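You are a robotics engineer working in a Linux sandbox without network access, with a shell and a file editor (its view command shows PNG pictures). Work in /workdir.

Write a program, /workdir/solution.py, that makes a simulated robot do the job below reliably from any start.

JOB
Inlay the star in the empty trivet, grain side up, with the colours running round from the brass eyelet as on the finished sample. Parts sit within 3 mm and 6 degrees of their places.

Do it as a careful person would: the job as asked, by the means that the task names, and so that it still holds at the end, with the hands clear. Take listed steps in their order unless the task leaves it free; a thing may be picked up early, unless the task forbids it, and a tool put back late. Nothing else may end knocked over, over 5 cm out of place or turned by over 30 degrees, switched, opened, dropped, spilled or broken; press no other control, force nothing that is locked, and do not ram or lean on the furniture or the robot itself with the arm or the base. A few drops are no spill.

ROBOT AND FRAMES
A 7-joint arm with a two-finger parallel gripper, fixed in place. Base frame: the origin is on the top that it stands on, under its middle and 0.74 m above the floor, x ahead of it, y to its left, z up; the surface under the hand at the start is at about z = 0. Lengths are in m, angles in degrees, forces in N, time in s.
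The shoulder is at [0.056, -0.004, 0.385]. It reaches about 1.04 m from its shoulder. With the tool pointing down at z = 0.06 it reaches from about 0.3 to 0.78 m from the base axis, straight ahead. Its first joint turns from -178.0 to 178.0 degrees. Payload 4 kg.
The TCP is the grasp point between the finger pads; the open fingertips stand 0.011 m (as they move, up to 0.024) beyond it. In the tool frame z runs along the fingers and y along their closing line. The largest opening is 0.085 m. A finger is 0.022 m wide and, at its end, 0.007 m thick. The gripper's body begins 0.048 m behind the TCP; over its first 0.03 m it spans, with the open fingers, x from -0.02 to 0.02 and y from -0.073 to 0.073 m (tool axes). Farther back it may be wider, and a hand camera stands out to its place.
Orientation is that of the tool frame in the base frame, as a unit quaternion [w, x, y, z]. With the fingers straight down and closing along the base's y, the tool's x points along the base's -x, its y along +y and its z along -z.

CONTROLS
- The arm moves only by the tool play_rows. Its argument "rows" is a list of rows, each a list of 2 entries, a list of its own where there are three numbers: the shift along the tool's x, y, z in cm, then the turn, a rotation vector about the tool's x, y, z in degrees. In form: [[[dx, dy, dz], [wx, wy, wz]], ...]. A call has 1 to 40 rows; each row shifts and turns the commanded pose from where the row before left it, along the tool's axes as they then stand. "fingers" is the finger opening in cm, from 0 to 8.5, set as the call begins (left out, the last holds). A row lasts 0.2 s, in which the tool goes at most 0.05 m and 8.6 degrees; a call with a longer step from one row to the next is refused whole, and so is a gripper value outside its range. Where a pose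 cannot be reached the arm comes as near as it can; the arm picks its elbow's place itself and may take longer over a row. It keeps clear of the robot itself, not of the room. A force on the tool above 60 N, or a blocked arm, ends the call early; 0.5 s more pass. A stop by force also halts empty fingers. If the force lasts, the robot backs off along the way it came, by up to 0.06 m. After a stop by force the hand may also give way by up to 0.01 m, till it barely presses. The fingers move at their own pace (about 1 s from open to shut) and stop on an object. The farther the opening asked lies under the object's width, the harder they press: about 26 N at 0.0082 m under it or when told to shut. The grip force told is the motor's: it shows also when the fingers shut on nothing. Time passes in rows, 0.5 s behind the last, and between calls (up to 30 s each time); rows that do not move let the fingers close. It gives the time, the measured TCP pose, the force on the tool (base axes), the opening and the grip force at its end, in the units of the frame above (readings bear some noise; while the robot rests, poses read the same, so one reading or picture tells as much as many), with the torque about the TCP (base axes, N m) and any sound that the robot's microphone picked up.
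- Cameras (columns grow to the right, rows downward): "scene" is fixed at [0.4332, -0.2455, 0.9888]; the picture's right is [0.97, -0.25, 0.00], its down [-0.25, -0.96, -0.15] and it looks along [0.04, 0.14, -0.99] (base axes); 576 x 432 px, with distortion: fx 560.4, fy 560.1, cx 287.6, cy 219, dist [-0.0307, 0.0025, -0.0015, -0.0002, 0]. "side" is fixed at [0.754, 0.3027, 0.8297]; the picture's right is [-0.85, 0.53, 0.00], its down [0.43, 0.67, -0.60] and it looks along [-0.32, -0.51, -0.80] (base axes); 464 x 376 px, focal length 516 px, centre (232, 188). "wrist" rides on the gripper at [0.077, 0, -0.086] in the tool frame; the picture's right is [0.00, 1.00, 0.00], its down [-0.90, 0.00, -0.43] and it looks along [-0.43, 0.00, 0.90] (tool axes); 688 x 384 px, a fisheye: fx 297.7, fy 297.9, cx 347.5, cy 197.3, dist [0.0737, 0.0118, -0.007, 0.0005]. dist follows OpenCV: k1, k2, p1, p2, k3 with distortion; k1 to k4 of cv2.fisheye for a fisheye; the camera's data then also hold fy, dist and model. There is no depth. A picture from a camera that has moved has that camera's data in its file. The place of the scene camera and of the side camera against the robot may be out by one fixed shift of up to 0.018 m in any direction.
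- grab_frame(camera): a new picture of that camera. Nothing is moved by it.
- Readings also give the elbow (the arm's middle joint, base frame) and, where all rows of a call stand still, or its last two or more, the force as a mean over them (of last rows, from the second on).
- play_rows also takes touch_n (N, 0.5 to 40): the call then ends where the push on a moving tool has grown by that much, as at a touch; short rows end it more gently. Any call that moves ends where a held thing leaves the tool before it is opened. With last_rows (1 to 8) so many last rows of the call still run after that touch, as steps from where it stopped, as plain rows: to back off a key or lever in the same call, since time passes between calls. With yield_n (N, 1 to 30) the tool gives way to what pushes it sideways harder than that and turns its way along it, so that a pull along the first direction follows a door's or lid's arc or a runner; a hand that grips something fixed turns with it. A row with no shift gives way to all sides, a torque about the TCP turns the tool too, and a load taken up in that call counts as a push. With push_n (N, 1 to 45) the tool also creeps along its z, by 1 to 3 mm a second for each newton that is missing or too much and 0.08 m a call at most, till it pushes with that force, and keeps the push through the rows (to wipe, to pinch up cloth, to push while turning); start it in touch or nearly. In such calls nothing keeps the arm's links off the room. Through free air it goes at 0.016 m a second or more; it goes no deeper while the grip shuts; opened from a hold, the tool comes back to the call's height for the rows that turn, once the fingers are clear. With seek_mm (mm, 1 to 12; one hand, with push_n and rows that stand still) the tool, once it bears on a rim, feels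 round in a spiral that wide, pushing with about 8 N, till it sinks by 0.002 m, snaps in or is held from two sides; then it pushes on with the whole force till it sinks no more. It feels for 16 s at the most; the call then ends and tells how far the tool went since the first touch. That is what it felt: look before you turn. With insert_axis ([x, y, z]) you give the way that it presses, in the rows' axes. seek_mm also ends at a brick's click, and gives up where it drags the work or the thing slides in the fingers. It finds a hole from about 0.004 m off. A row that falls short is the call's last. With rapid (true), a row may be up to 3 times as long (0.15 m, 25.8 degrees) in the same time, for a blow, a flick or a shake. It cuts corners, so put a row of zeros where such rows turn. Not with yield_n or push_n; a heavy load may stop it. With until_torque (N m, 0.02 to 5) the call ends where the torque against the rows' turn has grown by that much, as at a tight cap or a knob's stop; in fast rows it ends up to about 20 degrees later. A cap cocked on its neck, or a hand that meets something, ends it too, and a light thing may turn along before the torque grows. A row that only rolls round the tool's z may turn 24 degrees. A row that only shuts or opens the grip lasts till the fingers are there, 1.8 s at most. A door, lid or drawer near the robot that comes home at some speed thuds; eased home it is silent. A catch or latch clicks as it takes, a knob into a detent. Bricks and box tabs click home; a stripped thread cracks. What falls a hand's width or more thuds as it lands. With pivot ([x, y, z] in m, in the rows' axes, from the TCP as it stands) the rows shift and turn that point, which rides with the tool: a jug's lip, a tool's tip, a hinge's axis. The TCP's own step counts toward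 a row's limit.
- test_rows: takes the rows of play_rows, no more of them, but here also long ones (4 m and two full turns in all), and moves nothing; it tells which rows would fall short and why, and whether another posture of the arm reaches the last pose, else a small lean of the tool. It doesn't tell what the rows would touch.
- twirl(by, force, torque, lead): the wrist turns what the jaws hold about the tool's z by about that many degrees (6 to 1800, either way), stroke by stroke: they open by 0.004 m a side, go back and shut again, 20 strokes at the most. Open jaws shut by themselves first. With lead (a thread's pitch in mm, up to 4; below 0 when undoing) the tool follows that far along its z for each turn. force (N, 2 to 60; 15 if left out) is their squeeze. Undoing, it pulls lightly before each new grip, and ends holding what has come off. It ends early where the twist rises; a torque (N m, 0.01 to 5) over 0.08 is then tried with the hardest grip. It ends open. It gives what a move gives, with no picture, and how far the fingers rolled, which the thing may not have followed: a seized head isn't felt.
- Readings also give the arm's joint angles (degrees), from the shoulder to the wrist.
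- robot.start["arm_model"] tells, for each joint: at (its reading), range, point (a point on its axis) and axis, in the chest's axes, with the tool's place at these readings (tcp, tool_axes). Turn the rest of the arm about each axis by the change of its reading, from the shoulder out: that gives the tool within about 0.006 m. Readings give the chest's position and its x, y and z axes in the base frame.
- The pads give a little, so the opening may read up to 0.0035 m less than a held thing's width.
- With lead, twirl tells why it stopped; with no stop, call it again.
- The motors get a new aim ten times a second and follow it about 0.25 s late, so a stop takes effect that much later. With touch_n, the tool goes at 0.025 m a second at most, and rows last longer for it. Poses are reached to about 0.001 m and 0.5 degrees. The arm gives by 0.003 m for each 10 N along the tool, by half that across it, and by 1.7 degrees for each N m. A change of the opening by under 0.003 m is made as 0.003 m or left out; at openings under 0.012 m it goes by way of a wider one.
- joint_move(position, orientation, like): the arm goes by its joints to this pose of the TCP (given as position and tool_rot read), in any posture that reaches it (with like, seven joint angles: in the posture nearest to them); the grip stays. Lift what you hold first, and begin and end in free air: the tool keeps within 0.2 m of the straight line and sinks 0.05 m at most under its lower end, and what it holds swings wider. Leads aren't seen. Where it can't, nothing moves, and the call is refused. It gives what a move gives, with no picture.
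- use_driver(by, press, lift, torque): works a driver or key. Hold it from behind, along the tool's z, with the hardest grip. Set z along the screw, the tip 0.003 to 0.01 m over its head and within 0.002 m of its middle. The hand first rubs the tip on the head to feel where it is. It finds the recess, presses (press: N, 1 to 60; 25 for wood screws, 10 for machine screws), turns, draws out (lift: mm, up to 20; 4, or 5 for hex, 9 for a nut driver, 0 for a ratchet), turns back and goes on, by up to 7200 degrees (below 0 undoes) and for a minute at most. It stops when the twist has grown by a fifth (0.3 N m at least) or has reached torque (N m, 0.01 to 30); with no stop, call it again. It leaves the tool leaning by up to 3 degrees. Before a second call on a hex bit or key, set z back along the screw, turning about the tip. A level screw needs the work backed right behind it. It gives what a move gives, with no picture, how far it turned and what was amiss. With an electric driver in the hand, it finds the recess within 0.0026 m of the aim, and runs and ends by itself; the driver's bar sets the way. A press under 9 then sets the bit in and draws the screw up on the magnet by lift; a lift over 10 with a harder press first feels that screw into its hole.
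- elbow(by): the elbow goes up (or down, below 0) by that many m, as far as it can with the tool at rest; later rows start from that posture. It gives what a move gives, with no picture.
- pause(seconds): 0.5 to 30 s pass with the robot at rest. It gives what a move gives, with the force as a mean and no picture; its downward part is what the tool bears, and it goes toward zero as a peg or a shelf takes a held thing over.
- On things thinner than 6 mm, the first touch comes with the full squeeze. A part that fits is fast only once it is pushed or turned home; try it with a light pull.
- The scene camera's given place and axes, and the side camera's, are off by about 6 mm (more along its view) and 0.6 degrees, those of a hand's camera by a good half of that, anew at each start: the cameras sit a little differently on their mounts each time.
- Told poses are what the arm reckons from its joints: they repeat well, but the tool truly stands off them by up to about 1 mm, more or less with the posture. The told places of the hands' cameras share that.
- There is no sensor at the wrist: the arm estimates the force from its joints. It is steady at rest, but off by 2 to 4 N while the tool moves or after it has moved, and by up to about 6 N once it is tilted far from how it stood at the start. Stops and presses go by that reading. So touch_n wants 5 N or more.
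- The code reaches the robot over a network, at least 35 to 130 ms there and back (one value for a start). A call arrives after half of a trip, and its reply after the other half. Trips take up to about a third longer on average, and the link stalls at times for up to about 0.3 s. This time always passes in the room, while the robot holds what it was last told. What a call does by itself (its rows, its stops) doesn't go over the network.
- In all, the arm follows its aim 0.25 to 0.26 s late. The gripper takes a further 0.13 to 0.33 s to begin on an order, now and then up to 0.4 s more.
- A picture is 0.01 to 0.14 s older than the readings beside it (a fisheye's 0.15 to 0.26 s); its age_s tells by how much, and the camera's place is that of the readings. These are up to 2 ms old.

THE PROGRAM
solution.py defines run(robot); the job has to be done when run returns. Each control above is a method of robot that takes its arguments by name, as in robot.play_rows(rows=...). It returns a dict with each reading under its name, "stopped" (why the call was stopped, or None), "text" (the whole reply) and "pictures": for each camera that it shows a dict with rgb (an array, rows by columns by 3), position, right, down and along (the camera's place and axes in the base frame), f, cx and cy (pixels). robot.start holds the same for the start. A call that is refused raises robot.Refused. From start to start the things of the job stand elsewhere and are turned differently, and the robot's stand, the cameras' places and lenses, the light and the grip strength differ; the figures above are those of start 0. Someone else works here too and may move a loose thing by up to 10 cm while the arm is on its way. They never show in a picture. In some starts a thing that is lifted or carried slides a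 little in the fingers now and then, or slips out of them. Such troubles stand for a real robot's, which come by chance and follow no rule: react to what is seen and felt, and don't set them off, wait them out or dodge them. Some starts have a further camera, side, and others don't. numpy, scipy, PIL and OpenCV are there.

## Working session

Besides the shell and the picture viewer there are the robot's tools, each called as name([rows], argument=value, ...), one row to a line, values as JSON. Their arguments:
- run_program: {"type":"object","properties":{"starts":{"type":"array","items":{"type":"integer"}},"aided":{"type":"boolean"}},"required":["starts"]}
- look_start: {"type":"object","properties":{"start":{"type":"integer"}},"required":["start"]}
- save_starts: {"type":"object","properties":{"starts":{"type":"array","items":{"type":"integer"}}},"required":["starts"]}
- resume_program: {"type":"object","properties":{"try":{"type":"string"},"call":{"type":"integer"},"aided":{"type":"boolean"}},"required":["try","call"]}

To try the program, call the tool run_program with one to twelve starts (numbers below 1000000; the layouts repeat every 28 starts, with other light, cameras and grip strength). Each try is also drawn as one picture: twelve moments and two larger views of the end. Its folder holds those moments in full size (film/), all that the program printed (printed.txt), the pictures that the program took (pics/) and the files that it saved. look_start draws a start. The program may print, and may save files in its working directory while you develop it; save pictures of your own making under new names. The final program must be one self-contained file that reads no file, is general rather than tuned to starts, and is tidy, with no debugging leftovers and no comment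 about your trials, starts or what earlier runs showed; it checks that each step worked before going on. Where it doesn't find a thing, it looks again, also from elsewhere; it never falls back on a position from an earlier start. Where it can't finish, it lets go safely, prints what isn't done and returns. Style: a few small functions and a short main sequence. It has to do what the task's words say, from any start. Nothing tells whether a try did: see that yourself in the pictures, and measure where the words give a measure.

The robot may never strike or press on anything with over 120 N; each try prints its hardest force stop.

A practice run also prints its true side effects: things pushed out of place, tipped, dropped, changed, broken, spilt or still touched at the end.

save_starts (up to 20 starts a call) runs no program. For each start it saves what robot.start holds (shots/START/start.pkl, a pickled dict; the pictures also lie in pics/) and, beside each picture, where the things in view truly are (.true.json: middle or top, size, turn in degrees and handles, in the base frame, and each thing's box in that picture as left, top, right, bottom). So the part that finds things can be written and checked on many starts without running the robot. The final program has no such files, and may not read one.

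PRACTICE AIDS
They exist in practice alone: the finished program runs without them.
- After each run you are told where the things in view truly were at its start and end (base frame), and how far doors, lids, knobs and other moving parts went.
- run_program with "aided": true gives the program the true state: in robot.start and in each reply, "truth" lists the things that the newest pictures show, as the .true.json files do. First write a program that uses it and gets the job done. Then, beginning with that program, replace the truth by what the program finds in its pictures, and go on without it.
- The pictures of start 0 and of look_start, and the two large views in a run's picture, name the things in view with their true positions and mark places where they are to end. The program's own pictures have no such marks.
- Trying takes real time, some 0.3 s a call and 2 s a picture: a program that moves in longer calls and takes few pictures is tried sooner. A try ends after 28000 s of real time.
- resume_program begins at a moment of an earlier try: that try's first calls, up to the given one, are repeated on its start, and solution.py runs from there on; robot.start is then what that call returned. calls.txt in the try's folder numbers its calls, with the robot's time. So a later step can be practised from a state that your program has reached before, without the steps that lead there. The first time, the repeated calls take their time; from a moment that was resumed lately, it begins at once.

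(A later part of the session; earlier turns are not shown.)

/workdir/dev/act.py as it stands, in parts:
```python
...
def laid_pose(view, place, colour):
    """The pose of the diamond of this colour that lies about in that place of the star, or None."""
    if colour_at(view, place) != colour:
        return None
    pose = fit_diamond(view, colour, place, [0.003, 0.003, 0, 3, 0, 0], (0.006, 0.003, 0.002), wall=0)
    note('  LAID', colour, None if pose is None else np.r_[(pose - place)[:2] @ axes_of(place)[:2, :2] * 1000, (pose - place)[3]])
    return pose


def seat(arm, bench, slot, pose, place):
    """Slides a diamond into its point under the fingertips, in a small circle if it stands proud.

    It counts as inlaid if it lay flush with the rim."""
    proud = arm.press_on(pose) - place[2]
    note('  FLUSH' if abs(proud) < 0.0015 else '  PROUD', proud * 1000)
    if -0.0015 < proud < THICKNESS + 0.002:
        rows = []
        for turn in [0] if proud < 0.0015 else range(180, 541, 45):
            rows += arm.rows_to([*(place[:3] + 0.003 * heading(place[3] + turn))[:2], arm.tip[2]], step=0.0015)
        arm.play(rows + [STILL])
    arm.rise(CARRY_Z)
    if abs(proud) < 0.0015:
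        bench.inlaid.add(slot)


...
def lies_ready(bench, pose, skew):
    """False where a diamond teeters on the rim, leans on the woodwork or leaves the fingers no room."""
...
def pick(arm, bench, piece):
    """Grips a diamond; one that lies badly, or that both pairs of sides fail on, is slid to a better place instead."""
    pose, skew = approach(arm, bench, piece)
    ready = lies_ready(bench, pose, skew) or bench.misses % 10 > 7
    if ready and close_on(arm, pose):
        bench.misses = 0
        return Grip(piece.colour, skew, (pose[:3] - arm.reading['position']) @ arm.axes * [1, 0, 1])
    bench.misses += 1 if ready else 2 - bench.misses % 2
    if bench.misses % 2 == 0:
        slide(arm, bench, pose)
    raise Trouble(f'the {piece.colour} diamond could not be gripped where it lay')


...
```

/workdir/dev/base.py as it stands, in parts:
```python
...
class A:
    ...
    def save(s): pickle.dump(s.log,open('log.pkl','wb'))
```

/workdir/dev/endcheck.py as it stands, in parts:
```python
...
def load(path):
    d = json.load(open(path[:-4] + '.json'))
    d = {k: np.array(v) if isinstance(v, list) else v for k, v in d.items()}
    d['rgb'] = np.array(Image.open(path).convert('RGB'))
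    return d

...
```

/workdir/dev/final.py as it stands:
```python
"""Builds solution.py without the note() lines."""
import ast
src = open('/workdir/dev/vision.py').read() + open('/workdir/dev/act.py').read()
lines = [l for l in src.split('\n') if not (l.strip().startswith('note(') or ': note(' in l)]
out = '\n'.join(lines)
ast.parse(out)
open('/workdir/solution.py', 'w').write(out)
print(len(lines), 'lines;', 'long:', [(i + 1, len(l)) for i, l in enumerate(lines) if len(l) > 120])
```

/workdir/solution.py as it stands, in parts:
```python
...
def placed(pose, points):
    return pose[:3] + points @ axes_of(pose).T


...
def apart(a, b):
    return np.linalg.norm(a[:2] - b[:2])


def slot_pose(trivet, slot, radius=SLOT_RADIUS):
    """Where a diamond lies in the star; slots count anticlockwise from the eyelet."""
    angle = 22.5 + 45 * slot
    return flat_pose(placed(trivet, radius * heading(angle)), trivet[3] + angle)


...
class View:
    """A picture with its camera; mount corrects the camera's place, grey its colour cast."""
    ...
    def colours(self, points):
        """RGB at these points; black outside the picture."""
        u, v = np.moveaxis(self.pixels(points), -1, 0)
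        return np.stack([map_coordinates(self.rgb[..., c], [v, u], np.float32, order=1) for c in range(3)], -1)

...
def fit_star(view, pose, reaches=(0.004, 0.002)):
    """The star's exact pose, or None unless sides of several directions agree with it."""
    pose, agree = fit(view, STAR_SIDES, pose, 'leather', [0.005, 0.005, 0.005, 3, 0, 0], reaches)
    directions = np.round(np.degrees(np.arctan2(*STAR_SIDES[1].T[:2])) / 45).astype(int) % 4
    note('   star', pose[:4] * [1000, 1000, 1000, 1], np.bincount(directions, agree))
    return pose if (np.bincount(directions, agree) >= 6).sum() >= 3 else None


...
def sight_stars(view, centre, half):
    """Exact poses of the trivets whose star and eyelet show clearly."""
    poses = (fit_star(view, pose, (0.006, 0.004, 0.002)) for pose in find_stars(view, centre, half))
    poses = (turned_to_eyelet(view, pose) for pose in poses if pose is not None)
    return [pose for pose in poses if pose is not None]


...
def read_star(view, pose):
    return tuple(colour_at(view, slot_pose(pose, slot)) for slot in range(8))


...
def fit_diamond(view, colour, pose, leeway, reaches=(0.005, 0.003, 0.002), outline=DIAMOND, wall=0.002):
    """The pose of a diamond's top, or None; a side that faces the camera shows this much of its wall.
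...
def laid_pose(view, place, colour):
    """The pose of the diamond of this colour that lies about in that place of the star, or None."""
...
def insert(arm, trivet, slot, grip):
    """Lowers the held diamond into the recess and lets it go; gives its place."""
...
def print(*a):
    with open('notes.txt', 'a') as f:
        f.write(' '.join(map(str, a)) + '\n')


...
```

run_program(starts=[9,27], aided=true)

```text
start 9: the program ran to its end; ended at 127 s after 62 calls; force stops 0; side effects: none; picture: runs/031_start9/film.png
truly, at the start (base frame, m): leather diamond middle [0.656, -0.207, 0.016], turned 16.0 degrees; leather diamond middle [0.634, 0.078, 0.016], turned 114.0 degrees; leather diamond middle [0.804, -0.089, 0.016], turned 16.0 degrees; leather diamond middle [0.752, 0.058, 0.016], turned 114.0 degrees; leather diamond middle [0.679, 0.126, 0.016], turned 114.0 degrees; leather diamond middle [0.73, -0.148, 0.016], turned 16.0 degrees; leather diamond middle [0.707, 0.01, 0.016], turned 114.0 degrees; leather diamond middle [0.581, -0.267, 0.016], turned 16.0 degrees; short inlay rest middle [0.693, 0.068, 0.007], turned 47.0 degrees; leather trivet middle [0.541, -0.074, 0.013], turned 45.0 degrees; finished sample middle [0.43, 0.165, 0.005], turned 50.0 degrees; long inlay rest middle [0.693, -0.178, 0.007], turned 39.0 degrees
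truly, at the end (base frame, m): leather diamond middle [0.656, -0.207, 0.016], turned 16.0 degrees; leather diamond middle [0.634, 0.078, 0.016], turned 114.0 degrees; leather diamond middle [0.804, -0.089, 0.016], turned 16.0 degrees; leather diamond middle [0.752, 0.058, 0.016], turned 114.0 degrees; leather diamond middle [0.679, 0.126, 0.016], turned 114.0 degrees; leather diamond middle [0.73, -0.148, 0.016], turned 16.0 degrees; leather diamond middle [0.707, 0.01, 0.016], turned 114.0 degrees; leather diamond middle [0.581, -0.267, 0.016], turned 16.0 degrees; finished sample middle [0.43, 0.165, 0.005], turned 50.0 degrees; leather trivet middle [0.541, -0.074, 0.013], turned 45.0 degrees; short inlay rest middle [0.693, 0.068, 0.007], turned 47.0 degrees; leather washer middle [0.185, -0.153, 0.004], turned -135.0 degrees; leather washer middle [0.139, -0.108, 0.004], turned -135.0 degrees; cap nut middle [0.23, -0.199, 0.01], turned -45.0 degrees; long inlay rest middle [0.693, -0.178, 0.007], turned 39.0 degrees

start 27: the program ran to its end; ended at 119 s after 56 calls; force stops 0; side effects: none; picture: runs/031_start27/film.png
truly, at the start (base frame, m): leather diamond middle [0.604, -0.27, 0.016], turned 24.0 degrees; leather diamond middle [0.573, 0.022, 0.016], turned 116.0 degrees; leather diamond middle [0.735, -0.132, 0.016], turned 24.0 degrees; leather diamond middle [0.691, 0.005, 0.016], turned 116.0 degrees; leather diamond middle [0.617, 0.072, 0.016], turned 116.0 degrees; leather diamond middle [0.67, -0.201, 0.016], turned 24.0 degrees; leather diamond middle [0.647, -0.044, 0.016], turned 116.0 degrees; leather diamond middle [0.539, -0.339, 0.016], turned 24.0 degrees; leather trivet middle [0.47, -0.145, 0.013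], turned 45.0 degrees; cap nut middle [0.159, -0.269, 0.01], turned -45.0 degrees; long inlay rest middle [0.637, -0.235, 0.007], turned 46.0 degrees; leaflet middle [0.148, -0.515, 0.133], turned -135.0 degrees; leather washer middle [0.114, -0.315, 0.004], turned -135.0 degrees; leather washer middle [0.114, -0.224, 0.004], turned -135.0 degrees; leather washer middle [0.069, -0.269, 0.004], turned -135.0 degrees; leather washer middle [0.069, -0.36, 0.004], turned -135.0 degrees
truly, at the end (base frame, m): leather diamond middle [0.604, -0.27, 0.016], turned 24.0 degrees; leather diamond middle [0.573, 0.022, 0.016], turned 116.0 degrees; leather diamond middle [0.735, -0.132, 0.016], turned 24.0 degrees; leather diamond middle [0.691, 0.005, 0.016], turned 116.0 degrees; leather diamond middle [0.617, 0.072, 0.016], turned 116.0 degrees; leather diamond middle [0.67, -0.201, 0.016], turned 24.0 degrees; leather diamond middle [0.647, -0.044, 0.016], turned 116.0 degrees; leather diamond middle [0.539, -0.339, 0.016], turned 24.0 degrees; finished sample middle [0.341, 0.122, 0.005], turned 75.0 degrees; leather trivet middle [0.47, -0.145, 0.013], turned 45.0 degrees; short inlay rest middle [0.632, 0.014, 0.007], turned 48.0 degrees; leather washer middle [0.069, -0.179, 0.004], turned -135.0 degrees; leather washer middle [0.114, -0.224, 0.004], turned -135.0 degrees; cap nut middle [0.159, -0.269, 0.01], turned -45.0 degrees; long inlay rest middle [0.637, -0.235, 0.007], turned 46.0 degrees
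```

```bash
cd /workdir && python3 dev/final.py && md5sum solution.py && cat > dev/t_sample.py <<'EOF'
import pickle, sys, numpy as np, cv2
from PIL import Image
sys.path.insert(0, '/workdir')
import solution as S
tiles = []
for run in ('031_start9', '031_start27'):
    d = pickle.load(open(f'runs/{run}/closeup.pkl', 'rb'))
    for name, pic in d['views']:
        v = S.View(pic, d['mount'], d['grey'])
        p = d[name].copy()
        if name == 'sample':
            p[2] = 0.010
        q = S.sight_stars(v, p, 0.16)
        q = S.fit_star(v, p, (0.006, 0.004, 0.002))
        if q is None:
            print(run, name, None); continue
        out = []
        if name == 'sample':
            for k, c in enumerate(S.read_star(v, q)):
                pl = S.slot_pose(q, k)
                f = S.laid_pose(v, pl, c) if c in S.COLOURS else None
                out.append(None if f is None else round(1000 * S.apart(f, q), 1))
        print(run, name, np.round(q[:3] * 1000, 1), out)
        if name == 'sample':
            s = np.linspace(0.04, -0.04, 400)
            x, y = np.meshgrid(s, s, indexing='ij')
            tiles.append(np.uint8(np.clip(v.colours(S.placed(q, np.stack([x, y, 0 * x], -1))), 0, 255)))
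while len(tiles) % 3: tiles.append(0 * tiles[0])
Image.fromarray(np.vstack([np.hstack(tiles[i:i + 3]) for i in range(0, len(tiles), 3)])).save('view/sample_close.png')
EOF
python3 dev/t_sample.py
```

```text
1057 lines; long: []
519d86c3e48fb55a340955cae967ef22  solution.py
031_start9 trivet [541.6 -73.4  18.2] []
031_start9 trivet [541.4 -73.8  18.3] []
031_start9 trivet [541.4 -74.2  18.2] []
031_start9 trivet [542.  -74.4  18.1] []
031_start9 sample None
031_start9 sample [430.4 165.   10.5] [np.float64(44.1), np.float64(44.7), np.float64(44.2), np.float64(43.8), None, None, np.float64(43.6), np.float64(43.6)]
031_start9 sample None
031_start9 sample None
031_start27 trivet [ 472.1 -143.4   18. ] []
031_start27 trivet [ 471.6 -143.6   17.9] []
031_start27 trivet [ 471.  -144.    18.2] []
031_start27 trivet [ 470.9 -144.4   18.1] []
031_start27 sample [341.5 123.4   9.1] [np.float64(43.5), np.float64(44.3), None, None, None, np.float64(44.5), np.float64(44.2), np.float64(43.8)]
031_start27 sample [340.6 122.9  10.2] [np.float64(43.8), np.float64(44.6), np.float64(44.1), None, None, None, np.float64(43.7), np.float64(43.5)]
031_start27 sample [341.1 122.4  10.4] [np.float64(43.9), np.float64(44.7), np.float64(44.2), np.float64(43.8), np.float64(43.4), None, None, np.float64(43.6)]
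031_start27 sample [341.3 121.9   9.4] [np.float64(43.8), np.float64(44.6), np.float64(44.3), np.float64(43.9), np.float64(45.4), np.float64(44.4), None, np.float64(43.7)]
```

View /workdir/view/sample_close.png

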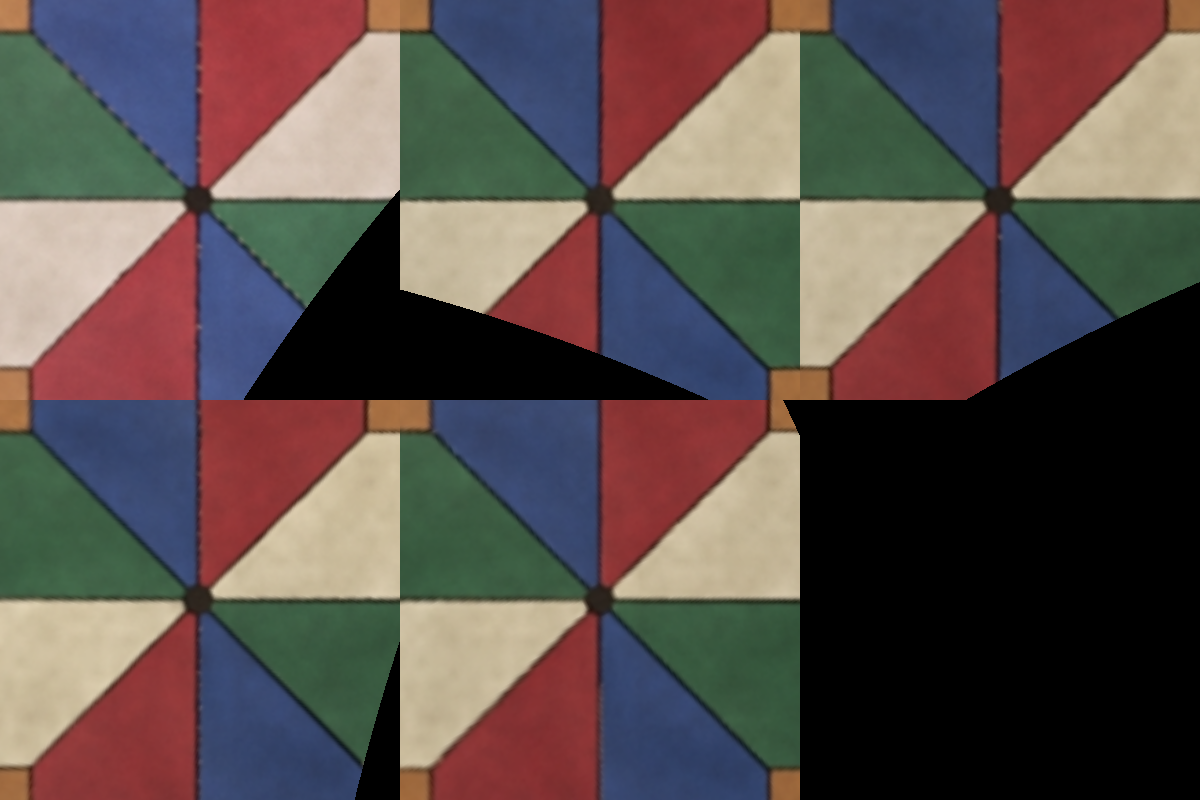

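```bash
cd /workdir && python3 - <<'EOF'
import re
s = open('dev/act.py').read()
old = s[s.index("    pose = fit_diamond(view, colour, place, [0.003, 0.003, 0, 3, 0, 0]"):s.index("def seat(")]
new = "    return fit_diamond(view, colour, place, [0.003, 0.003, 0, 3, 0, 0], (0.006, 0.003, 0.002), wall=0)\n\n\n"
s = s.replace(old, new)
s = s.replace("    ready = lies_ready(bench, pose, skew) or bench.misses % 10 > 7\n",
              "    ready = lies_ready(bench, pose, skew) or bench.misses % 10 > 7  # if sliding is no help, take it as it lies\n")
s = s.replace("    bench.misses += 1 if ready else 2 - bench.misses % 2\n",
              "    bench.misses += 1 if ready else 2 - bench.misses % 2            # lying badly rules out both pairs of sides\n")
open('dev/act.py', 'w').write(s)
EOF
python3 dev/final.py && diff dev/final_029.py solution.py; python3 -m pyflakes solution.py 2>&1 | head; grep -n "open(\|pickle\|truth\|note(" solution.py
```

```text
1056 lines; long: []
666,667c666
<     pose = fit_diamond(view, colour, place, [0.003, 0.003, 0, 3, 0, 0], (0.006, 0.003, 0.002), wall=0)
<     return pose
---
>     return fit_diamond(view, colour, place, [0.003, 0.003, 0, 3, 0, 0], (0.006, 0.003, 0.002), wall=0)
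942c941
<     ready = lies_ready(bench, pose, skew) or bench.misses % 10 > 7
---
>     ready = lies_ready(bench, pose, skew) or bench.misses % 10 > 7  # if sliding is no help, take it as it lies
946c945
<     bench.misses += 1 if ready else 2 - bench.misses % 2
---
>     bench.misses += 1 if ready else 2 - bench.misses % 2            # lying badly rules out both pairs of sides
python3.13: No module named pyflakes
```

run_program(starts=[5600,8401,11205,14007,28008,56011,84012,112013,140015,280018,560019,840020], aided=false)

```text
start 5600: the program ran to its end; ended at 493 s after 264 calls; force stops 0; side effects: none; picture: runs/032_start5600/film.png
truly, at the start (base frame, m): leather diamond middle [0.605, -0.291, 0.016], turned 22.0 degrees; leather diamond middle [0.517, -0.023, 0.016], turned 113.0 degrees; leather diamond middle [0.74, -0.157, 0.016], turned 22.0 degrees; leather diamond middle [0.635, -0.046, 0.016], turned 113.0 degrees; leather diamond middle [0.563, 0.024, 0.016], turned 113.0 degrees; leather diamond middle [0.673, -0.224, 0.016], turned 22.0 degrees; leather diamond middle [0.588, -0.093, 0.016], turned 113.0 degrees; leather diamond middle [0.538, -0.357, 0.016], turned 22.0 degrees; short inlay rest middle [0.576, -0.034, 0.007], turned 45.0 degrees; leather trivet middle [0.435, -0.18, 0.013], turned 45.0 degrees; long inlay rest middle [0.639, -0.257, 0.007], turned 45.0 degrees; finished sample middle [0.274, 0.022, 0.005], turned 44.0 degrees
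truly, at the end (base frame, m): leather diamond middle [0.452, -0.223, 0.015], turned -67.0 degrees; leather diamond middle [0.418, -0.223, 0.015], turned -113.0 degrees; leather diamond middle [0.478, -0.163, 0.015], turned 22.0 degrees; leather diamond middle [0.478, -0.198, 0.015], turned -23.0 degrees; leather diamond middle [0.418, -0.139, 0.015], turned 113.0 degrees; leather diamond middle [0.453, -0.139, 0.015], turned 67.0 degrees; leather diamond middle [0.393, -0.198, 0.015], turned -158.0 degrees; leather diamond middle [0.394, -0.163, 0.015], turned -23.0 degrees; leather trivet middle [0.435, -0.181, 0.013], turned 45.0 degrees; short inlay rest middle [0.577, -0.034, 0.007], turned 45.0 degrees; long inlay rest middle [0.64, -0.258, 0.007], turned 45.0 degrees; finished sample middle [0.274, 0.022, 0.005], turned 44.0 degrees; cap nut middle [0.124, -0.305, 0.01], turned -45.0 degrees
The star is inlaid.

start 8401: the program ran to its end; ended at 479 s after 270 calls; force stops 0; side effects: none; picture: runs/032_start8401/film.png
truly, at the start (base frame, m): leather diamond middle [0.613, -0.257, 0.016], turned 25.0 degrees; leather diamond middle [0.627, 0.083, 0.016], turned 113.0 degrees; leather diamond middle [0.741, -0.116, 0.016], turned 25.0 degrees; leather diamond middle [0.745, 0.06, 0.016], turned 113.0 degrees; leather diamond middle [0.674, 0.13, 0.016], turned 113.0 degrees; leather diamond middle [0.677, -0.186, 0.016], turned 25.0 degrees; leather diamond middle [0.699, 0.013, 0.016], turned 113.0 degrees; leather diamond middle [0.549, -0.327, 0.016], turned 25.0 degrees; cap nut middle [0.23, -0.199, 0.01], turned -45.0 degrees; leaflet middle [0.218, -0.444, 0.133], turned -135.0 degrees; leather washer middle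 [0.185, -0.244, 0.004], turned -135.0 degrees; leather washer middle [0.185, -0.153, 0.004], turned -135.0 degrees; leather washer middle [0.139, -0.289, 0.004], turned -135.0 degrees; leather washer middle [0.139, -0.199, 0.004], turned -135.0 degrees; leather trivet middle [0.541, -0.074, 0.013], turned 45.0 degrees; long inlay rest middle [0.645, -0.221, 0.007], turned 48.0 degrees
truly, at the end (base frame, m): leather diamond middle [0.559, -0.115, 0.015], turned 112.0 degrees; leather diamond middle [0.559, -0.032, 0.015], turned 67.0 degrees; leather diamond middle [0.583, -0.056, 0.015], turned 22.0 degrees; leather diamond middle [0.5, -0.055, 0.015], turned 157.0 degrees; leather diamond middle [0.524, -0.031, 0.015], turned 112.0 degrees; leather diamond middle [0.525, -0.114, 0.015], turned -112.0 degrees; leather diamond middle [0.5, -0.09, 0.015], turned -158.0 degrees; leather diamond middle [0.583, -0.09, 0.015], turned 158.0 degrees; leather trivet middle [0.542, -0.073, 0.013], turned 45.0 degrees; short inlay rest middle [0.689, 0.072, 0.007], turned 45.0 degrees; long inlay rest middle [0.646, -0.222, 0.007], turned 48.0 degrees; finished sample middle [0.396, 0.188, 0.005], turned 45.0 degrees; cap nut middle [0.23, -0.199, 0.01], turned -45.0 degrees
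The star is inlaid.

start 11205: the program ran to its end; ended at 730 s after 353 calls; force stops 0; side effects: none; picture: runs/032_start11205/film.png
truly, at the start (base frame, m): leather diamond middle [0.591, -0.27, 0.016], turned 24.0 degrees; leather diamond middle [0.594, 0.033, 0.016], turned 117.0 degrees; leather diamond middle [0.722, -0.132, 0.016], turned 24.0 degrees; leather diamond middle [0.713, 0.017, 0.016], turned 117.0 degrees; leather diamond middle [0.637, 0.083, 0.016], turned 117.0 degrees; leather diamond middle [0.657, -0.201, 0.016], turned 24.0 degrees; leather diamond middle [0.669, -0.033, 0.016], turned 117.0 degrees; leather diamond middle [0.526, -0.339, 0.016], turned 24.0 degrees; finished sample middle [0.396, 0.133, 0.005], turned 37.0 degrees; short inlay rest middle [0.653, 0.025, 0.007], turned 49.0 degrees; leather trivet middle [0.506, -0.109, 0.013], turned 45.0 degrees
truly, at the end (base frame, m): leather diamond middle [0.524, -0.152, 0.015], turned 112.0 degrees; leather diamond middle [0.489, -0.153, 0.015], turned -113.0 degrees; leather diamond middle [0.549, -0.093, 0.015], turned 22.0 degrees; leather diamond middle [0.549, -0.128, 0.015], turned 157.0 degrees; leather diamond middle [0.49, -0.069, 0.015], turned 113.0 degrees; leather diamond middle [0.524, -0.068, 0.015], turned 67.0 degrees; leather diamond middle [0.464, -0.128, 0.015], turned -157.0 degrees; leather diamond middle [0.464, -0.093, 0.015], turned -23.0 degrees; leather trivet middle [0.507, -0.11, 0.013], turned 45.0 degrees; short inlay rest middle [0.654, 0.025, 0.007], turned 50.0 degrees; long inlay rest middle [0.625, -0.236, 0.007], turned 46.0 degrees; finished sample middle [0.396, 0.133, 0.005], turned 37.0 degrees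; cap nut middle [0.195, -0.234, 0.01], turned -45.0 degrees
Trouble: stopped in row 16: the held thing left the tool; the commanded pose is now the measured one
Trouble: stopped in row 4: the held thing left the tool; the commanded pose is now the measured one
Trouble: the red diamond could not be gripped where it lay
Trouble: the red diamond could not be gripped where it lay
Trouble: the red diamond could not be gripped where it lay
The star is inlaid.

start 14007: the program ran to its end; ended at 562 s after 295 calls; force stops 0; side effects: none; picture: runs/032_start14007/film.png
truly, at the start (base frame, m): leather diamond middle [0.661, -0.215, 0.016], turned 24.0 degrees; leather diamond middle [0.592, 0.041, 0.016], turned 113.0 degrees; leather diamond middle [0.791, -0.076, 0.016], turned 24.0 degrees; leather diamond middle [0.709, 0.017, 0.016], turned 113.0 degrees; leather diamond middle [0.638, 0.087, 0.016], turned 113.0 degrees; leather diamond middle [0.726, -0.146, 0.016], turned 24.0 degrees; leather diamond middle [0.663, -0.03, 0.016], turned 113.0 degrees; leather diamond middle [0.596, -0.284, 0.016], turned 24.0 degrees; short inlay rest middle [0.651, 0.029, 0.007], turned 45.0 degrees; leather trivet middle [0.506, -0.109, 0.013], turned 45.0 degrees; long inlay rest middle [0.694, -0.18, 0.007], turned 47.0 degrees; finished sample middle [0.33, 0.133, 0.005], turned 63.0 degrees
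truly, at the end (base frame, m): leather diamond middle [0.523, -0.152, 0.015], turned -67.0 degrees; leather diamond middle [0.488, -0.152, 0.015], turned -112.0 degrees; leather diamond middle [0.548, -0.092, 0.015], turned -157.0 degrees; leather diamond middle [0.546, -0.126, 0.015], turned 157.0 degrees; leather diamond middle [0.488, -0.067, 0.015], turned 113.0 degrees; leather diamond middle [0.523, -0.067, 0.015], turned 68.0 degrees; leather diamond middle [0.464, -0.127, 0.015], turned -157.0 degrees; leather diamond middle [0.464, -0.092, 0.015], turned -22.0 degrees; leather trivet middle [0.506, -0.109, 0.013], turned 45.0 degrees; short inlay rest middle [0.651, 0.029, 0.007], turned 45.0 degrees; long inlay rest middle [0.696, -0.181, 0.007], turned 47.0 degrees; finished sample middle [0.33, 0.133, 0.005], turned 63.0 degrees; cap nut middle [0.195, -0.234, 0.01], turned -45.0 degrees
Trouble: stopped in row 10: the held thing left the tool; the commanded pose is now the measured one
The star is inlaid.

start 28008: the program ran to its end; ended at 1193 s after 594 calls; force stops 0; side effects: none; picture: runs/032_start28008/film.png
truly, at the start (base frame, m): leather diamond middle [0.48, -0.233, 0.016], turned 19.0 degrees; leather diamond middle [0.45, 0.04, 0.016], turned 113.0 degrees; leather diamond middle [0.623, -0.109, 0.016], turned 19.0 degrees; leather diamond middle [0.568, 0.016, 0.016], turned 113.0 degrees; leather diamond middle [0.497, 0.087, 0.016], turned 113.0 degrees; leather diamond middle [0.551, -0.171, 0.016], turned 19.0 degrees; leather diamond middle [0.521, -0.03, 0.016], turned 113.0 degrees; leather diamond middle [0.408, -0.296, 0.016], turned 19.0 degrees; short inlay rest middle [0.509, 0.028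, 0.007], turned 45.0 degrees; leather trivet middle [0.364, -0.109, 0.013], turned 45.0 degrees; long inlay rest middle [0.515, -0.202, 0.007], turned 41.0 degrees; finished sample middle [0.259, 0.185, 0.005], turned 57.0 degrees
truly, at the end (base frame, m): leather diamond middle [0.382, -0.152, 0.015], turned 112.0 degrees; leather diamond middle [0.347, -0.152, 0.015], turned -113.0 degrees; leather diamond middle [0.407, -0.093, 0.015], turned 22.0 degrees; leather diamond middle [0.405, -0.128, 0.015], turned -23.0 degrees; leather diamond middle [0.347, -0.067, 0.015], turned 112.0 degrees; leather diamond middle [0.383, -0.068, 0.015], turned 67.0 degrees; leather diamond middle [0.324, -0.127, 0.015], turned 21.0 degrees; leather diamond middle [0.324, -0.094, 0.015], turned -24.0 degrees; leather trivet middle [0.365, -0.11, 0.013], turned 45.0 degrees; short inlay rest middle [0.509, 0.029, 0.007], turned 45.0 degrees; long inlay rest middle [0.516, -0.202, 0.007], turned 41.0 degrees; finished sample middle [0.259, 0.185, 0.005], turned 57.0 degrees; cap nut middle [0.053, -0.234, 0.01], turned -45.0 degrees
Trouble: stopped in row 12: the held thing left the tool; the commanded pose is now the measured one
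Trouble: the blue diamond could not be gripped where it lay
Trouble: stopped in row 8: the held thing left the tool; the commanded pose is now the measured one
Trouble: the green diamond could not be gripped where it lay
Trouble: something lies in the diamond's place
Trouble: the blue diamond could not be gripped where it lay
Trouble: something lies in the diamond's place
Trouble: the green diamond could not be gripped where it lay
Trouble: stopped in row 9: the held thing left the tool; the commanded pose is now the measured one
Trouble: stopped in row 11: the held thing left the tool; the commanded pose is now the measured one
The star is inlaid.

start 56011: the program ran to its end; ended at 540 s after 285 calls; force stops 0; side effects: none; picture: runs/032_start56011/film.png
truly, at the start (base frame, m): leather diamond middle [0.621, -0.238, 0.016], turned 19.0 degrees; leather diamond middle [0.602, 0.05, 0.016], turned 103.0 degrees; leather diamond middle [0.762, -0.111, 0.016], turned 19.0 degrees; leather diamond middle [0.714, 0.007, 0.016], turned 103.0 degrees; leather diamond middle [0.656, 0.088, 0.016], turned 103.0 degrees; leather diamond middle [0.691, -0.175, 0.016], turned 19.0 degrees; leather diamond middle [0.66, -0.031, 0.016], turned 103.0 degrees; leather diamond middle [0.55, -0.302, 0.016], turned 19.0 degrees; leather trivet middle [0.506, -0.109, 0.013], turned 45.0 degrees; long inlay rest middle [0.656, -0.207, 0.007], turned 42.0 degrees; cap nut middle [0.195, -0.234, 0.01], turned -45.0 degrees; leaflet middle [0.183, -0.48, 0.133], turned -135.0 degrees
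truly, at the end (base frame, m): leather diamond middle [0.524, -0.151, 0.015], turned 112.0 degrees; leather diamond middle [0.49, -0.149, 0.015], turned -112.0 degrees; leather diamond middle [0.549, -0.092, 0.015], turned 23.0 degrees; leather diamond middle [0.548, -0.126, 0.015], turned -23.0 degrees; leather diamond middle [0.489, -0.067, 0.015], turned 113.0 degrees; leather diamond middle [0.524, -0.067, 0.015], turned 68.0 degrees; leather diamond middle [0.465, -0.126, 0.015], turned 23.0 degrees; leather diamond middle [0.465, -0.092, 0.015], turned -22.0 degrees; leather trivet middle [0.507, -0.109, 0.013], turned 45.0 degrees; short inlay rest middle [0.659, 0.029, 0.007], turned 35.0 degrees; long inlay rest middle [0.657, -0.207, 0.007], turned 42.0 degrees; finished sample middle [0.414, 0.159, 0.005], turned 31.0 degrees; cap nut middle [0.195, -0.234, 0.01], turned -45.0 degrees
Trouble: stopped in row 22: the held thing left the tool; the commanded pose is now the measured one
The star is inlaid.

start 84012: the program ran to its end; ended at 478 s after 261 calls; force stops 0; side effects: none; picture: runs/032_start84012/film.png
truly, at the start (base frame, m): leather diamond middle [0.505, -0.359, 0.016], turned 16.0 degrees; leather diamond middle [0.537, -0.01, 0.016], turned 110.0 degrees; leather diamond middle [0.653, -0.24, 0.016], turned 16.0 degrees; leather diamond middle [0.653, -0.04, 0.016], turned 110.0 degrees; leather diamond middle [0.586, 0.034, 0.016], turned 110.0 degrees; leather diamond middle [0.579, -0.3, 0.016], turned 16.0 degrees; leather diamond middle [0.605, -0.084, 0.016], turned 110.0 degrees; leather diamond middle [0.431, -0.418, 0.016], turned 16.0 degrees; leather trivet middle [0.435, -0.18, 0.013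], turned 45.0 degrees; short inlay rest middle [0.595, -0.025, 0.007], turned 42.0 degrees; long inlay rest middle [0.542, -0.329, 0.007], turned 39.0 degrees
truly, at the end (base frame, m): leather diamond middle [0.454, -0.223, 0.015], turned -67.0 degrees; leather diamond middle [0.453, -0.14, 0.015], turned 67.0 degrees; leather diamond middle [0.478, -0.163, 0.015], turned 23.0 degrees; leather diamond middle [0.477, -0.198, 0.015], turned -22.0 degrees; leather diamond middle [0.419, -0.139, 0.015], turned 113.0 degrees; leather diamond middle [0.419, -0.222, 0.015], turned -113.0 degrees; leather diamond middle [0.395, -0.197, 0.015], turned 23.0 degrees; leather diamond middle [0.394, -0.163, 0.015], turned -22.0 degrees; leather trivet middle [0.436, -0.181, 0.013], turned 45.0 degrees; long inlay rest middle [0.543, -0.33, 0.007], turned 39.0 degrees; short inlay rest middle [0.596, -0.025, 0.007], turned 43.0 degrees; finished sample middle [0.287, 0.092, 0.005], turned 55.0 degrees; cap nut middle [0.124, -0.305, 0.01], turned -45.0 degrees
The star is inlaid.

start 112013: the program ran to its end; ended at 543 s after 292 calls; force stops 0; side effects: none; picture: runs/032_start112013/film.png
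truly, at the start (base frame, m): leather diamond middle [0.53, -0.272, 0.016], turned 23.0 degrees; leather diamond middle [0.502, 0.013, 0.016], turned 116.0 degrees; leather diamond middle [0.663, -0.136, 0.016], turned 23.0 degrees; leather diamond middle [0.62, -0.003, 0.016], turned 116.0 degrees; leather diamond middle [0.545, 0.063, 0.016], turned 116.0 degrees; leather diamond middle [0.597, -0.204, 0.016], turned 23.0 degrees; leather diamond middle [0.577, -0.053, 0.016], turned 116.0 degrees; leather diamond middle [0.464, -0.34, 0.016], turned 23.0 degrees; long inlay rest middle [0.563, -0.238, 0.007], turned 46.0 degrees; leather trivet middle [0.4, -0.145, 0.013], turned 45.0 degrees; short inlay rest middle [0.561, 0.005, 0.007], turned 49.0 degrees
truly, at the end (base frame, m): leather diamond middle [0.417, -0.186, 0.015], turned -68.0 degrees; leather diamond middle [0.382, -0.186, 0.015], turned -112.0 degrees; leather diamond middle [0.442, -0.127, 0.015], turned 23.0 degrees; leather diamond middle [0.441, -0.162, 0.015], turned -23.0 degrees; leather diamond middle [0.382, -0.103, 0.015], turned 112.0 degrees; leather diamond middle [0.417, -0.103, 0.015], turned 68.0 degrees; leather diamond middle [0.357, -0.162, 0.015], turned -157.0 degrees; leather diamond middle [0.357, -0.127, 0.015], turned -23.0 degrees; leather trivet middle [0.4, -0.145, 0.013], turned 45.0 degrees; long inlay rest middle [0.564, -0.238, 0.007], turned 46.0 degrees; short inlay rest middle [0.562, 0.005, 0.007], turned 49.0 degrees; finished sample middle [0.281, 0.104, 0.005], turned 20.0 degrees; cap nut middle [0.088, -0.269, 0.01], turned -45.0 degrees
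Trouble: stopped in row 5: the held thing left the tool; the commanded pose is now the measured one
The star is inlaid.

start 140015: the program ran to its end; ended at 501 s after 279 calls; force stops 0; side effects: none; picture: runs/032_start140015/film.png
truly, at the start (base frame, m): leather diamond middle [0.573, -0.247, 0.016], turned 21.0 degrees; leather diamond middle [0.526, 0.049, 0.016], turned 113.0 degrees; leather diamond middle [0.712, -0.117, 0.016], turned 21.0 degrees; leather diamond middle [0.644, 0.027, 0.016], turned 113.0 degrees; leather diamond middle [0.572, 0.097, 0.016], turned 113.0 degrees; leather diamond middle [0.643, -0.182, 0.016], turned 21.0 degrees; leather diamond middle [0.598, -0.02, 0.016], turned 113.0 degrees; leather diamond middle [0.504, -0.311, 0.016], turned 21.0 degrees; leaflet middle [0.112, -0.48, 0.133], turned -135.0 degrees; leather trivet middle [0.435, -0.11, 0.013], turned 45.0 degrees; cap nut middle [0.124, -0.234, 0.01], turned -45.0 degrees; long inlay rest middle [0.608, -0.214, 0.007], turned 43.0 degrees; leather washer middle [0.078, -0.279, 0.004], turned -135.0 degrees; leather washer middle [0.033, -0.325, 0.004], turned -135.0 degrees; leather washer middle [0.078, -0.189, 0.004], turned -135.0 degrees
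truly, at the end (base frame, m): leather diamond middle [0.453, -0.152, 0.015], turned 113.0 degrees; leather diamond middle [0.418, -0.152, 0.015], turned -113.0 degrees; leather diamond middle [0.478, -0.093, 0.015], turned 23.0 degrees; leather diamond middle [0.478, -0.127, 0.015], turned -22.0 degrees; leather diamond middle [0.419, -0.068, 0.015], turned 113.0 degrees; leather diamond middle [0.453, -0.068, 0.015], turned 68.0 degrees; leather diamond middle [0.394, -0.127, 0.015], turned -158.0 degrees; leather diamond middle [0.394, -0.093, 0.015], turned -23.0 degrees; leather trivet middle [0.436, -0.11, 0.013], turned 45.0 degrees; short inlay rest middle [0.586, 0.038, 0.007], turned 46.0 degrees; long inlay rest middle [0.61, -0.215, 0.007], turned 43.0 degrees; finished sample middle [0.249, 0.111, 0.005], turned 41.0 degrees; cap nut middle [0.124, -0.234, 0.01], turned -45.0 degrees; leather washer middle [0.078, -0.189, 0.004], turned -135.0 degrees
The star is inlaid.

start 280018: the program ran to its end; ended at 606 s after 313 calls; force stops 0; side effects: none; picture: runs/032_start280018/film.png
truly, at the start (base frame, m): leather diamond middle [0.518, -0.343, 0.016], turned 20.0 degrees; leather diamond middle [0.57, 0.014, 0.016], turned 116.0 degrees; leather diamond middle [0.659, -0.215, 0.016], turned 20.0 degrees; leather diamond middle [0.688, -0.003, 0.016], turned 116.0 degrees; leather diamond middle [0.613, 0.064, 0.016], turned 116.0 degrees; leather diamond middle [0.589, -0.279, 0.016], turned 20.0 degrees; leather diamond middle [0.644, -0.052, 0.016], turned 116.0 degrees; leather diamond middle [0.448, -0.406, 0.016], turned 20.0 degrees; leather trivet middle [0.47, -0.145, 0.013], turned 45.0 degrees; short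 inlay rest middle [0.629, 0.006, 0.007], turned 48.0 degrees; long inlay rest middle [0.553, -0.311, 0.007], turned 42.0 degrees; finished sample middle [0.291, 0.059, 0.005], turned 43.0 degrees
truly, at the end (base frame, m): leather diamond middle [0.486, -0.186, 0.015], turned 112.0 degrees; leather diamond middle [0.488, -0.103, 0.015], turned 67.0 degrees; leather diamond middle [0.512, -0.128, 0.015], turned 22.0 degrees; leather diamond middle [0.511, -0.163, 0.015], turned -22.0 degrees; leather diamond middle [0.453, -0.103, 0.015], turned 112.0 degrees; leather diamond middle [0.453, -0.187, 0.015], turned 67.0 degrees; leather diamond middle [0.428, -0.163, 0.015], turned -158.0 degrees; leather diamond middle [0.428, -0.128, 0.015], turned -23.0 degrees; leather trivet middle [0.47, -0.145, 0.013], turned 45.0 degrees; long inlay rest middle [0.555, -0.312, 0.007], turned 42.0 degrees; short inlay rest middle [0.63, 0.006, 0.007], turned 48.0 degrees; finished sample middle [0.291, 0.059, 0.005], turned 43.0 degrees; cap nut middle [0.159, -0.269, 0.01], turned -45.0 degrees; leather washer middle [0.114, -0.224, 0.004], turned -135.0 degrees
Trouble: stopped in row 13: the held thing left the tool; the commanded pose is now the measured one
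Trouble: the blue diamond could not be gripped where it lay
The star is inlaid.

start 560019: the simulator could not run this start; take another

start 840020: the program ran to its end; ended at 487 s after 271 calls; force stops 0; side effects: none; picture: runs/032_start840020/film.png
truly, at the start (base frame, m): leather diamond middle [0.486, -0.317, 0.016], turned 22.0 degrees; leather diamond middle [0.513, 0.016, 0.016], turned 115.0 degrees; leather diamond middle [0.622, -0.185, 0.016], turned 22.0 degrees; leather diamond middle [0.631, -0.004, 0.016], turned 115.0 degrees; leather diamond middle [0.558, 0.064, 0.016], turned 115.0 degrees; leather diamond middle [0.554, -0.251, 0.016], turned 22.0 degrees; leather diamond middle [0.586, -0.052, 0.016], turned 115.0 degrees; leather diamond middle [0.418, -0.383, 0.016], turned 22.0 degrees; leather trivet middle [0.4, -0.145, 0.013], turned 45.0 degrees; short inlay rest middle [0.572, 0.006, 0.007], turned 47.0 degrees; long inlay rest middle [0.52, -0.284, 0.007], turned 44.0 degrees
truly, at the end (base frame, m): leather diamond middle [0.417, -0.187, 0.015], turned -67.0 degrees; leather diamond middle [0.417, -0.104, 0.015], turned 67.0 degrees; leather diamond middle [0.442, -0.128, 0.015], turned 23.0 degrees; leather diamond middle [0.441, -0.162, 0.015], turned -23.0 degrees; leather diamond middle [0.382, -0.103, 0.015], turned 112.0 degrees; leather diamond middle [0.382, -0.187, 0.015], turned -112.0 degrees; leather diamond middle [0.357, -0.163, 0.015], turned -158.0 degrees; leather diamond middle [0.357, -0.128, 0.015], turned -23.0 degrees; leather trivet middle [0.399, -0.145, 0.013], turned 45.0 degrees; long inlay rest middle [0.52, -0.284, 0.007], turned 44.0 degrees; short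 inlay rest middle [0.572, 0.006, 0.007], turned 47.0 degrees; finished sample middle [0.251, 0.087, 0.005], turned 36.0 degrees; cap nut middle [0.088, -0.269, 0.01], turned -45.0 degrees
The star is inlaid.
```

run_program(starts=[1419,2822,4223,7025,9826], aided=false)

```text
start 1419: the program ran to its end; ended at 483 s after 264 calls; force stops 0; side effects: none; picture: runs/033_start1419/film.png
truly, at the start (base frame, m): leather diamond middle [0.582, -0.321, 0.016], turned 23.0 degrees; leather diamond middle [0.563, 0.021, 0.016], turned 109.0 degrees; leather diamond middle [0.716, -0.186, 0.016], turned 23.0 degrees; leather diamond middle [0.678, -0.011, 0.016], turned 109.0 degrees; leather diamond middle [0.613, 0.065, 0.016], turned 109.0 degrees; leather diamond middle [0.649, -0.254, 0.016], turned 23.0 degrees; leather diamond middle [0.629, -0.054, 0.016], turned 109.0 degrees; leather diamond middle [0.515, -0.388, 0.016], turned 23.0 degrees; cap nut middle [0.159, -0.269, 0.01], turned -45.0 degrees; leather trivet middle [0.47, -0.145, 0.013], turned 45.0 degrees; leaflet middle [0.148, -0.515, 0.133], turned -135.0 degrees; leather washer middle [0.114, -0.315, 0.004], turned -135.0 degrees; leather washer middle [0.114, -0.224, 0.004], turned -135.0 degrees; leather washer middle [0.069, -0.269, 0.004], turned -135.0 degrees; long inlay rest middle [0.616, -0.287, 0.007], turned 45.0 degrees; leather washer middle [0.069, -0.36, 0.004], turned -135.0 degrees
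truly, at the end (base frame, m): leather diamond middle [0.489, -0.186, 0.015], turned 113.0 degrees; leather diamond middle [0.454, -0.187, 0.015], turned -112.0 degrees; leather diamond middle [0.513, -0.127, 0.015], turned 22.0 degrees; leather diamond middle [0.513, -0.163, 0.015], turned -22.0 degrees; leather diamond middle [0.454, -0.103, 0.015], turned 113.0 degrees; leather diamond middle [0.489, -0.104, 0.015], turned 67.0 degrees; leather diamond middle [0.429, -0.162, 0.015], turned 23.0 degrees; leather diamond middle [0.429, -0.128, 0.015], turned -22.0 degrees; leather trivet middle [0.471, -0.145, 0.013], turned 45.0 degrees; short inlay rest middle [0.622, 0.005, 0.007], turned 41.0 degrees; long inlay rest middle [0.617, -0.288, 0.007], turned 45.0 degrees; finished sample middle [0.328, 0.12, 0.005], turned 81.0 degrees; cap nut middle [0.159, -0.269, 0.01], turned -45.0 degrees
Trouble: stopped in row 31: the held thing left the tool; the commanded pose is now the measured one
The star is inlaid.

start 2822: the program ran to its end; ended at 491 s after 267 calls; force stops 0; side effects: none; picture: runs/033_start2822/film.png
truly, at the start (base frame, m): leather diamond middle [0.654, -0.209, 0.016], turned 26.0 degrees; leather diamond middle [0.611, 0.066, 0.016], turned 113.0 degrees; leather diamond middle [0.781, -0.068, 0.016], turned 26.0 degrees; leather diamond middle [0.729, 0.043, 0.016], turned 113.0 degrees; leather diamond middle [0.657, 0.113, 0.016], turned 113.0 degrees; leather diamond middle [0.717, -0.138, 0.016], turned 26.0 degrees; leather diamond middle [0.683, -0.004, 0.016], turned 113.0 degrees; leather diamond middle [0.59, -0.28, 0.016], turned 26.0 degrees; finished sample middle [0.371, 0.166, 0.005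], turned 62.0 degrees
truly, at the end (base frame, m): leather diamond middle [0.524, -0.152, 0.015], turned -67.0 degrees; leather diamond middle [0.489, -0.151, 0.015], turned -112.0 degrees; leather diamond middle [0.549, -0.092, 0.015], turned -157.0 degrees; leather diamond middle [0.548, -0.127, 0.015], turned -23.0 degrees; leather diamond middle [0.489, -0.068, 0.015], turned 113.0 degrees; leather diamond middle [0.524, -0.068, 0.015], turned 68.0 degrees; leather diamond middle [0.465, -0.127, 0.015], turned -157.0 degrees; leather diamond middle [0.464, -0.092, 0.015], turned -22.0 degrees; leather trivet middle [0.506, -0.11, 0.013], turned 45.0 degrees; long inlay rest middle [0.687, -0.174, 0.007], turned 48.0 degrees; short inlay rest middle [0.673, 0.055, 0.007], turned 46.0 degrees; finished sample middle [0.371, 0.166, 0.005], turned 62.0 degrees; cap nut middle [0.195, -0.234, 0.01], turned -45.0 degrees; leather washer middle [0.149, -0.189, 0.004], turned -135.0 degrees
The star is inlaid.

start 4223: the program ran to its end; ended at 480 s after 273 calls; force stops 0; side effects: none; picture: runs/033_start4223/film.png
truly, at the start (base frame, m): leather diamond middle [0.519, -0.355, 0.016], turned 27.0 degrees; leather diamond middle [0.572, 0.006, 0.016], turned 117.0 degrees; leather diamond middle [0.643, -0.211, 0.016], turned 27.0 degrees; leather diamond middle [0.691, -0.009, 0.016], turned 117.0 degrees; leather diamond middle [0.615, 0.056, 0.016], turned 117.0 degrees; leather diamond middle [0.581, -0.283, 0.016], turned 27.0 degrees; leather diamond middle [0.648, -0.059, 0.016], turned 117.0 degrees; leather diamond middle [0.457, -0.427, 0.016], turned 27.0 degrees; long inlay rest middle [0.55, -0.319, 0.007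], turned 49.0 degrees; leather trivet middle [0.47, -0.145, 0.013], turned 45.0 degrees
truly, at the end (base frame, m): leather diamond middle [0.488, -0.185, 0.015], turned 113.0 degrees; leather diamond middle [0.489, -0.103, 0.015], turned 67.0 degrees; leather diamond middle [0.429, -0.161, 0.015], turned -158.0 degrees; leather diamond middle [0.429, -0.127, 0.015], turned 157.0 degrees; leather diamond middle [0.454, -0.102, 0.015], turned 112.0 degrees; leather diamond middle [0.453, -0.185, 0.015], turned 67.0 degrees; leather diamond middle [0.512, -0.127, 0.015], turned 22.0 degrees; leather diamond middle [0.513, -0.162, 0.015], turned 157.0 degrees; leather trivet middle [0.471, -0.144, 0.013], turned 45.0 degrees; short inlay rest middle [0.632, -0.002, 0.007], turned 50.0 degrees; long inlay rest middle [0.551, -0.32, 0.007], turned 49.0 degrees; finished sample middle [0.352, 0.126, 0.005], turned 18.0 degrees; cap nut middle [0.159, -0.269, 0.01], turned -45.0 degrees
The star is inlaid.

start 7025: the program ran to its end; ended at 498 s after 264 calls; force stops 0; side effects: none; picture: runs/033_start7025/film.png
truly, at the start (base frame, m): leather diamond middle [0.652, -0.219, 0.016], turned 24.0 degrees; leather diamond middle [0.592, 0.041, 0.016], turned 113.0 degrees; leather diamond middle [0.784, -0.082, 0.016], turned 24.0 degrees; leather diamond middle [0.709, 0.017, 0.016], turned 113.0 degrees; leather diamond middle [0.638, 0.087, 0.016], turned 113.0 degrees; leather diamond middle [0.718, -0.151, 0.016], turned 24.0 degrees; leather diamond middle [0.663, -0.03, 0.016], turned 113.0 degrees; leather diamond middle [0.587, -0.288, 0.016], turned 24.0 degrees; leather trivet middle [0.506, -0.109, 0.013], turned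 45.0 degrees; long inlay rest middle [0.685, -0.185, 0.007], turned 46.0 degrees; cap nut middle [0.195, -0.234, 0.01], turned -45.0 degrees; leaflet middle [0.183, -0.48, 0.133], turned -135.0 degrees
truly, at the end (base frame, m): leather diamond middle [0.524, -0.151, 0.015], turned 112.0 degrees; leather diamond middle [0.489, -0.152, 0.015], turned -112.0 degrees; leather diamond middle [0.549, -0.092, 0.015], turned -157.0 degrees; leather diamond middle [0.548, -0.126, 0.015], turned -22.0 degrees; leather diamond middle [0.489, -0.068, 0.015], turned 113.0 degrees; leather diamond middle [0.524, -0.067, 0.015], turned 68.0 degrees; leather diamond middle [0.465, -0.127, 0.015], turned -157.0 degrees; leather diamond middle [0.464, -0.093, 0.015], turned -22.0 degrees; leather trivet middle [0.506, -0.109, 0.013], turned 45.0 degrees; short inlay rest middle [0.652, 0.029, 0.007], turned 45.0 degrees; long inlay rest middle [0.687, -0.186, 0.007], turned 46.0 degrees; finished sample middle [0.388, 0.179, 0.005], turned 51.0 degrees; cap nut middle [0.195, -0.234, 0.01], turned -45.0 degrees
The star is inlaid.

start 9826: the program ran to its end; ended at 505 s after 273 calls; force stops 0; side effects: none; picture: runs/033_start9826/film.png
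truly, at the start (base frame, m): leather diamond middle [0.612, -0.261, 0.016], turned 22.0 degrees; leather diamond middle [0.606, 0.054, 0.016], turned 113.0 degrees; leather diamond middle [0.747, -0.128, 0.016], turned 22.0 degrees; leather diamond middle [0.723, 0.031, 0.016], turned 113.0 degrees; leather diamond middle [0.652, 0.101, 0.016], turned 113.0 degrees; leather diamond middle [0.679, -0.194, 0.016], turned 22.0 degrees; leather diamond middle [0.677, -0.016, 0.016], turned 113.0 degrees; leather diamond middle [0.544, -0.327, 0.016], turned 22.0 degrees; leaflet middle [0.183, -0.48, 0.133], turned -135.0 degrees; cap nut middle [0.195, -0.234, 0.01], turned -45.0 degrees; leather washer middle [0.149, -0.279, 0.004], turned -135.0 degrees; leather washer middle [0.149, -0.189, 0.004], turned -135.0 degrees; leather washer middle [0.104, -0.325, 0.004], turned -135.0 degrees; leather washer middle [0.104, -0.234, 0.004], turned -135.0 degrees; leather trivet middle [0.506, -0.109, 0.013], turned 45.0 degrees; leather washer middle [0.059, -0.279, 0.004], turned -135.0 degrees
truly, at the end (base frame, m): leather diamond middle [0.524, -0.152, 0.015], turned 112.0 degrees; leather diamond middle [0.524, -0.068, 0.015], turned 68.0 degrees; leather diamond middle [0.549, -0.093, 0.015], turned 23.0 degrees; leather diamond middle [0.548, -0.127, 0.015], turned -22.0 degrees; leather diamond middle [0.491, -0.069, 0.015], turned 113.0 degrees; leather diamond middle [0.489, -0.152, 0.015], turned -112.0 degrees; leather diamond middle [0.464, -0.127, 0.015], turned -157.0 degrees; leather diamond middle [0.465, -0.093, 0.015], turned -22.0 degrees; leather trivet middle [0.507, -0.11, 0.013], turned 45.0 degrees; long inlay rest middle [0.648, -0.228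, 0.007], turned 44.0 degrees; short inlay rest middle [0.665, 0.043, 0.007], turned 45.0 degrees; finished sample middle [0.39, 0.155, 0.005], turned 55.0 degrees; cap nut middle [0.195, -0.234, 0.01], turned -45.0 degrees; leather washer middle [0.149, -0.189, 0.004], turned -135.0 degrees
The star is inlaid.
```

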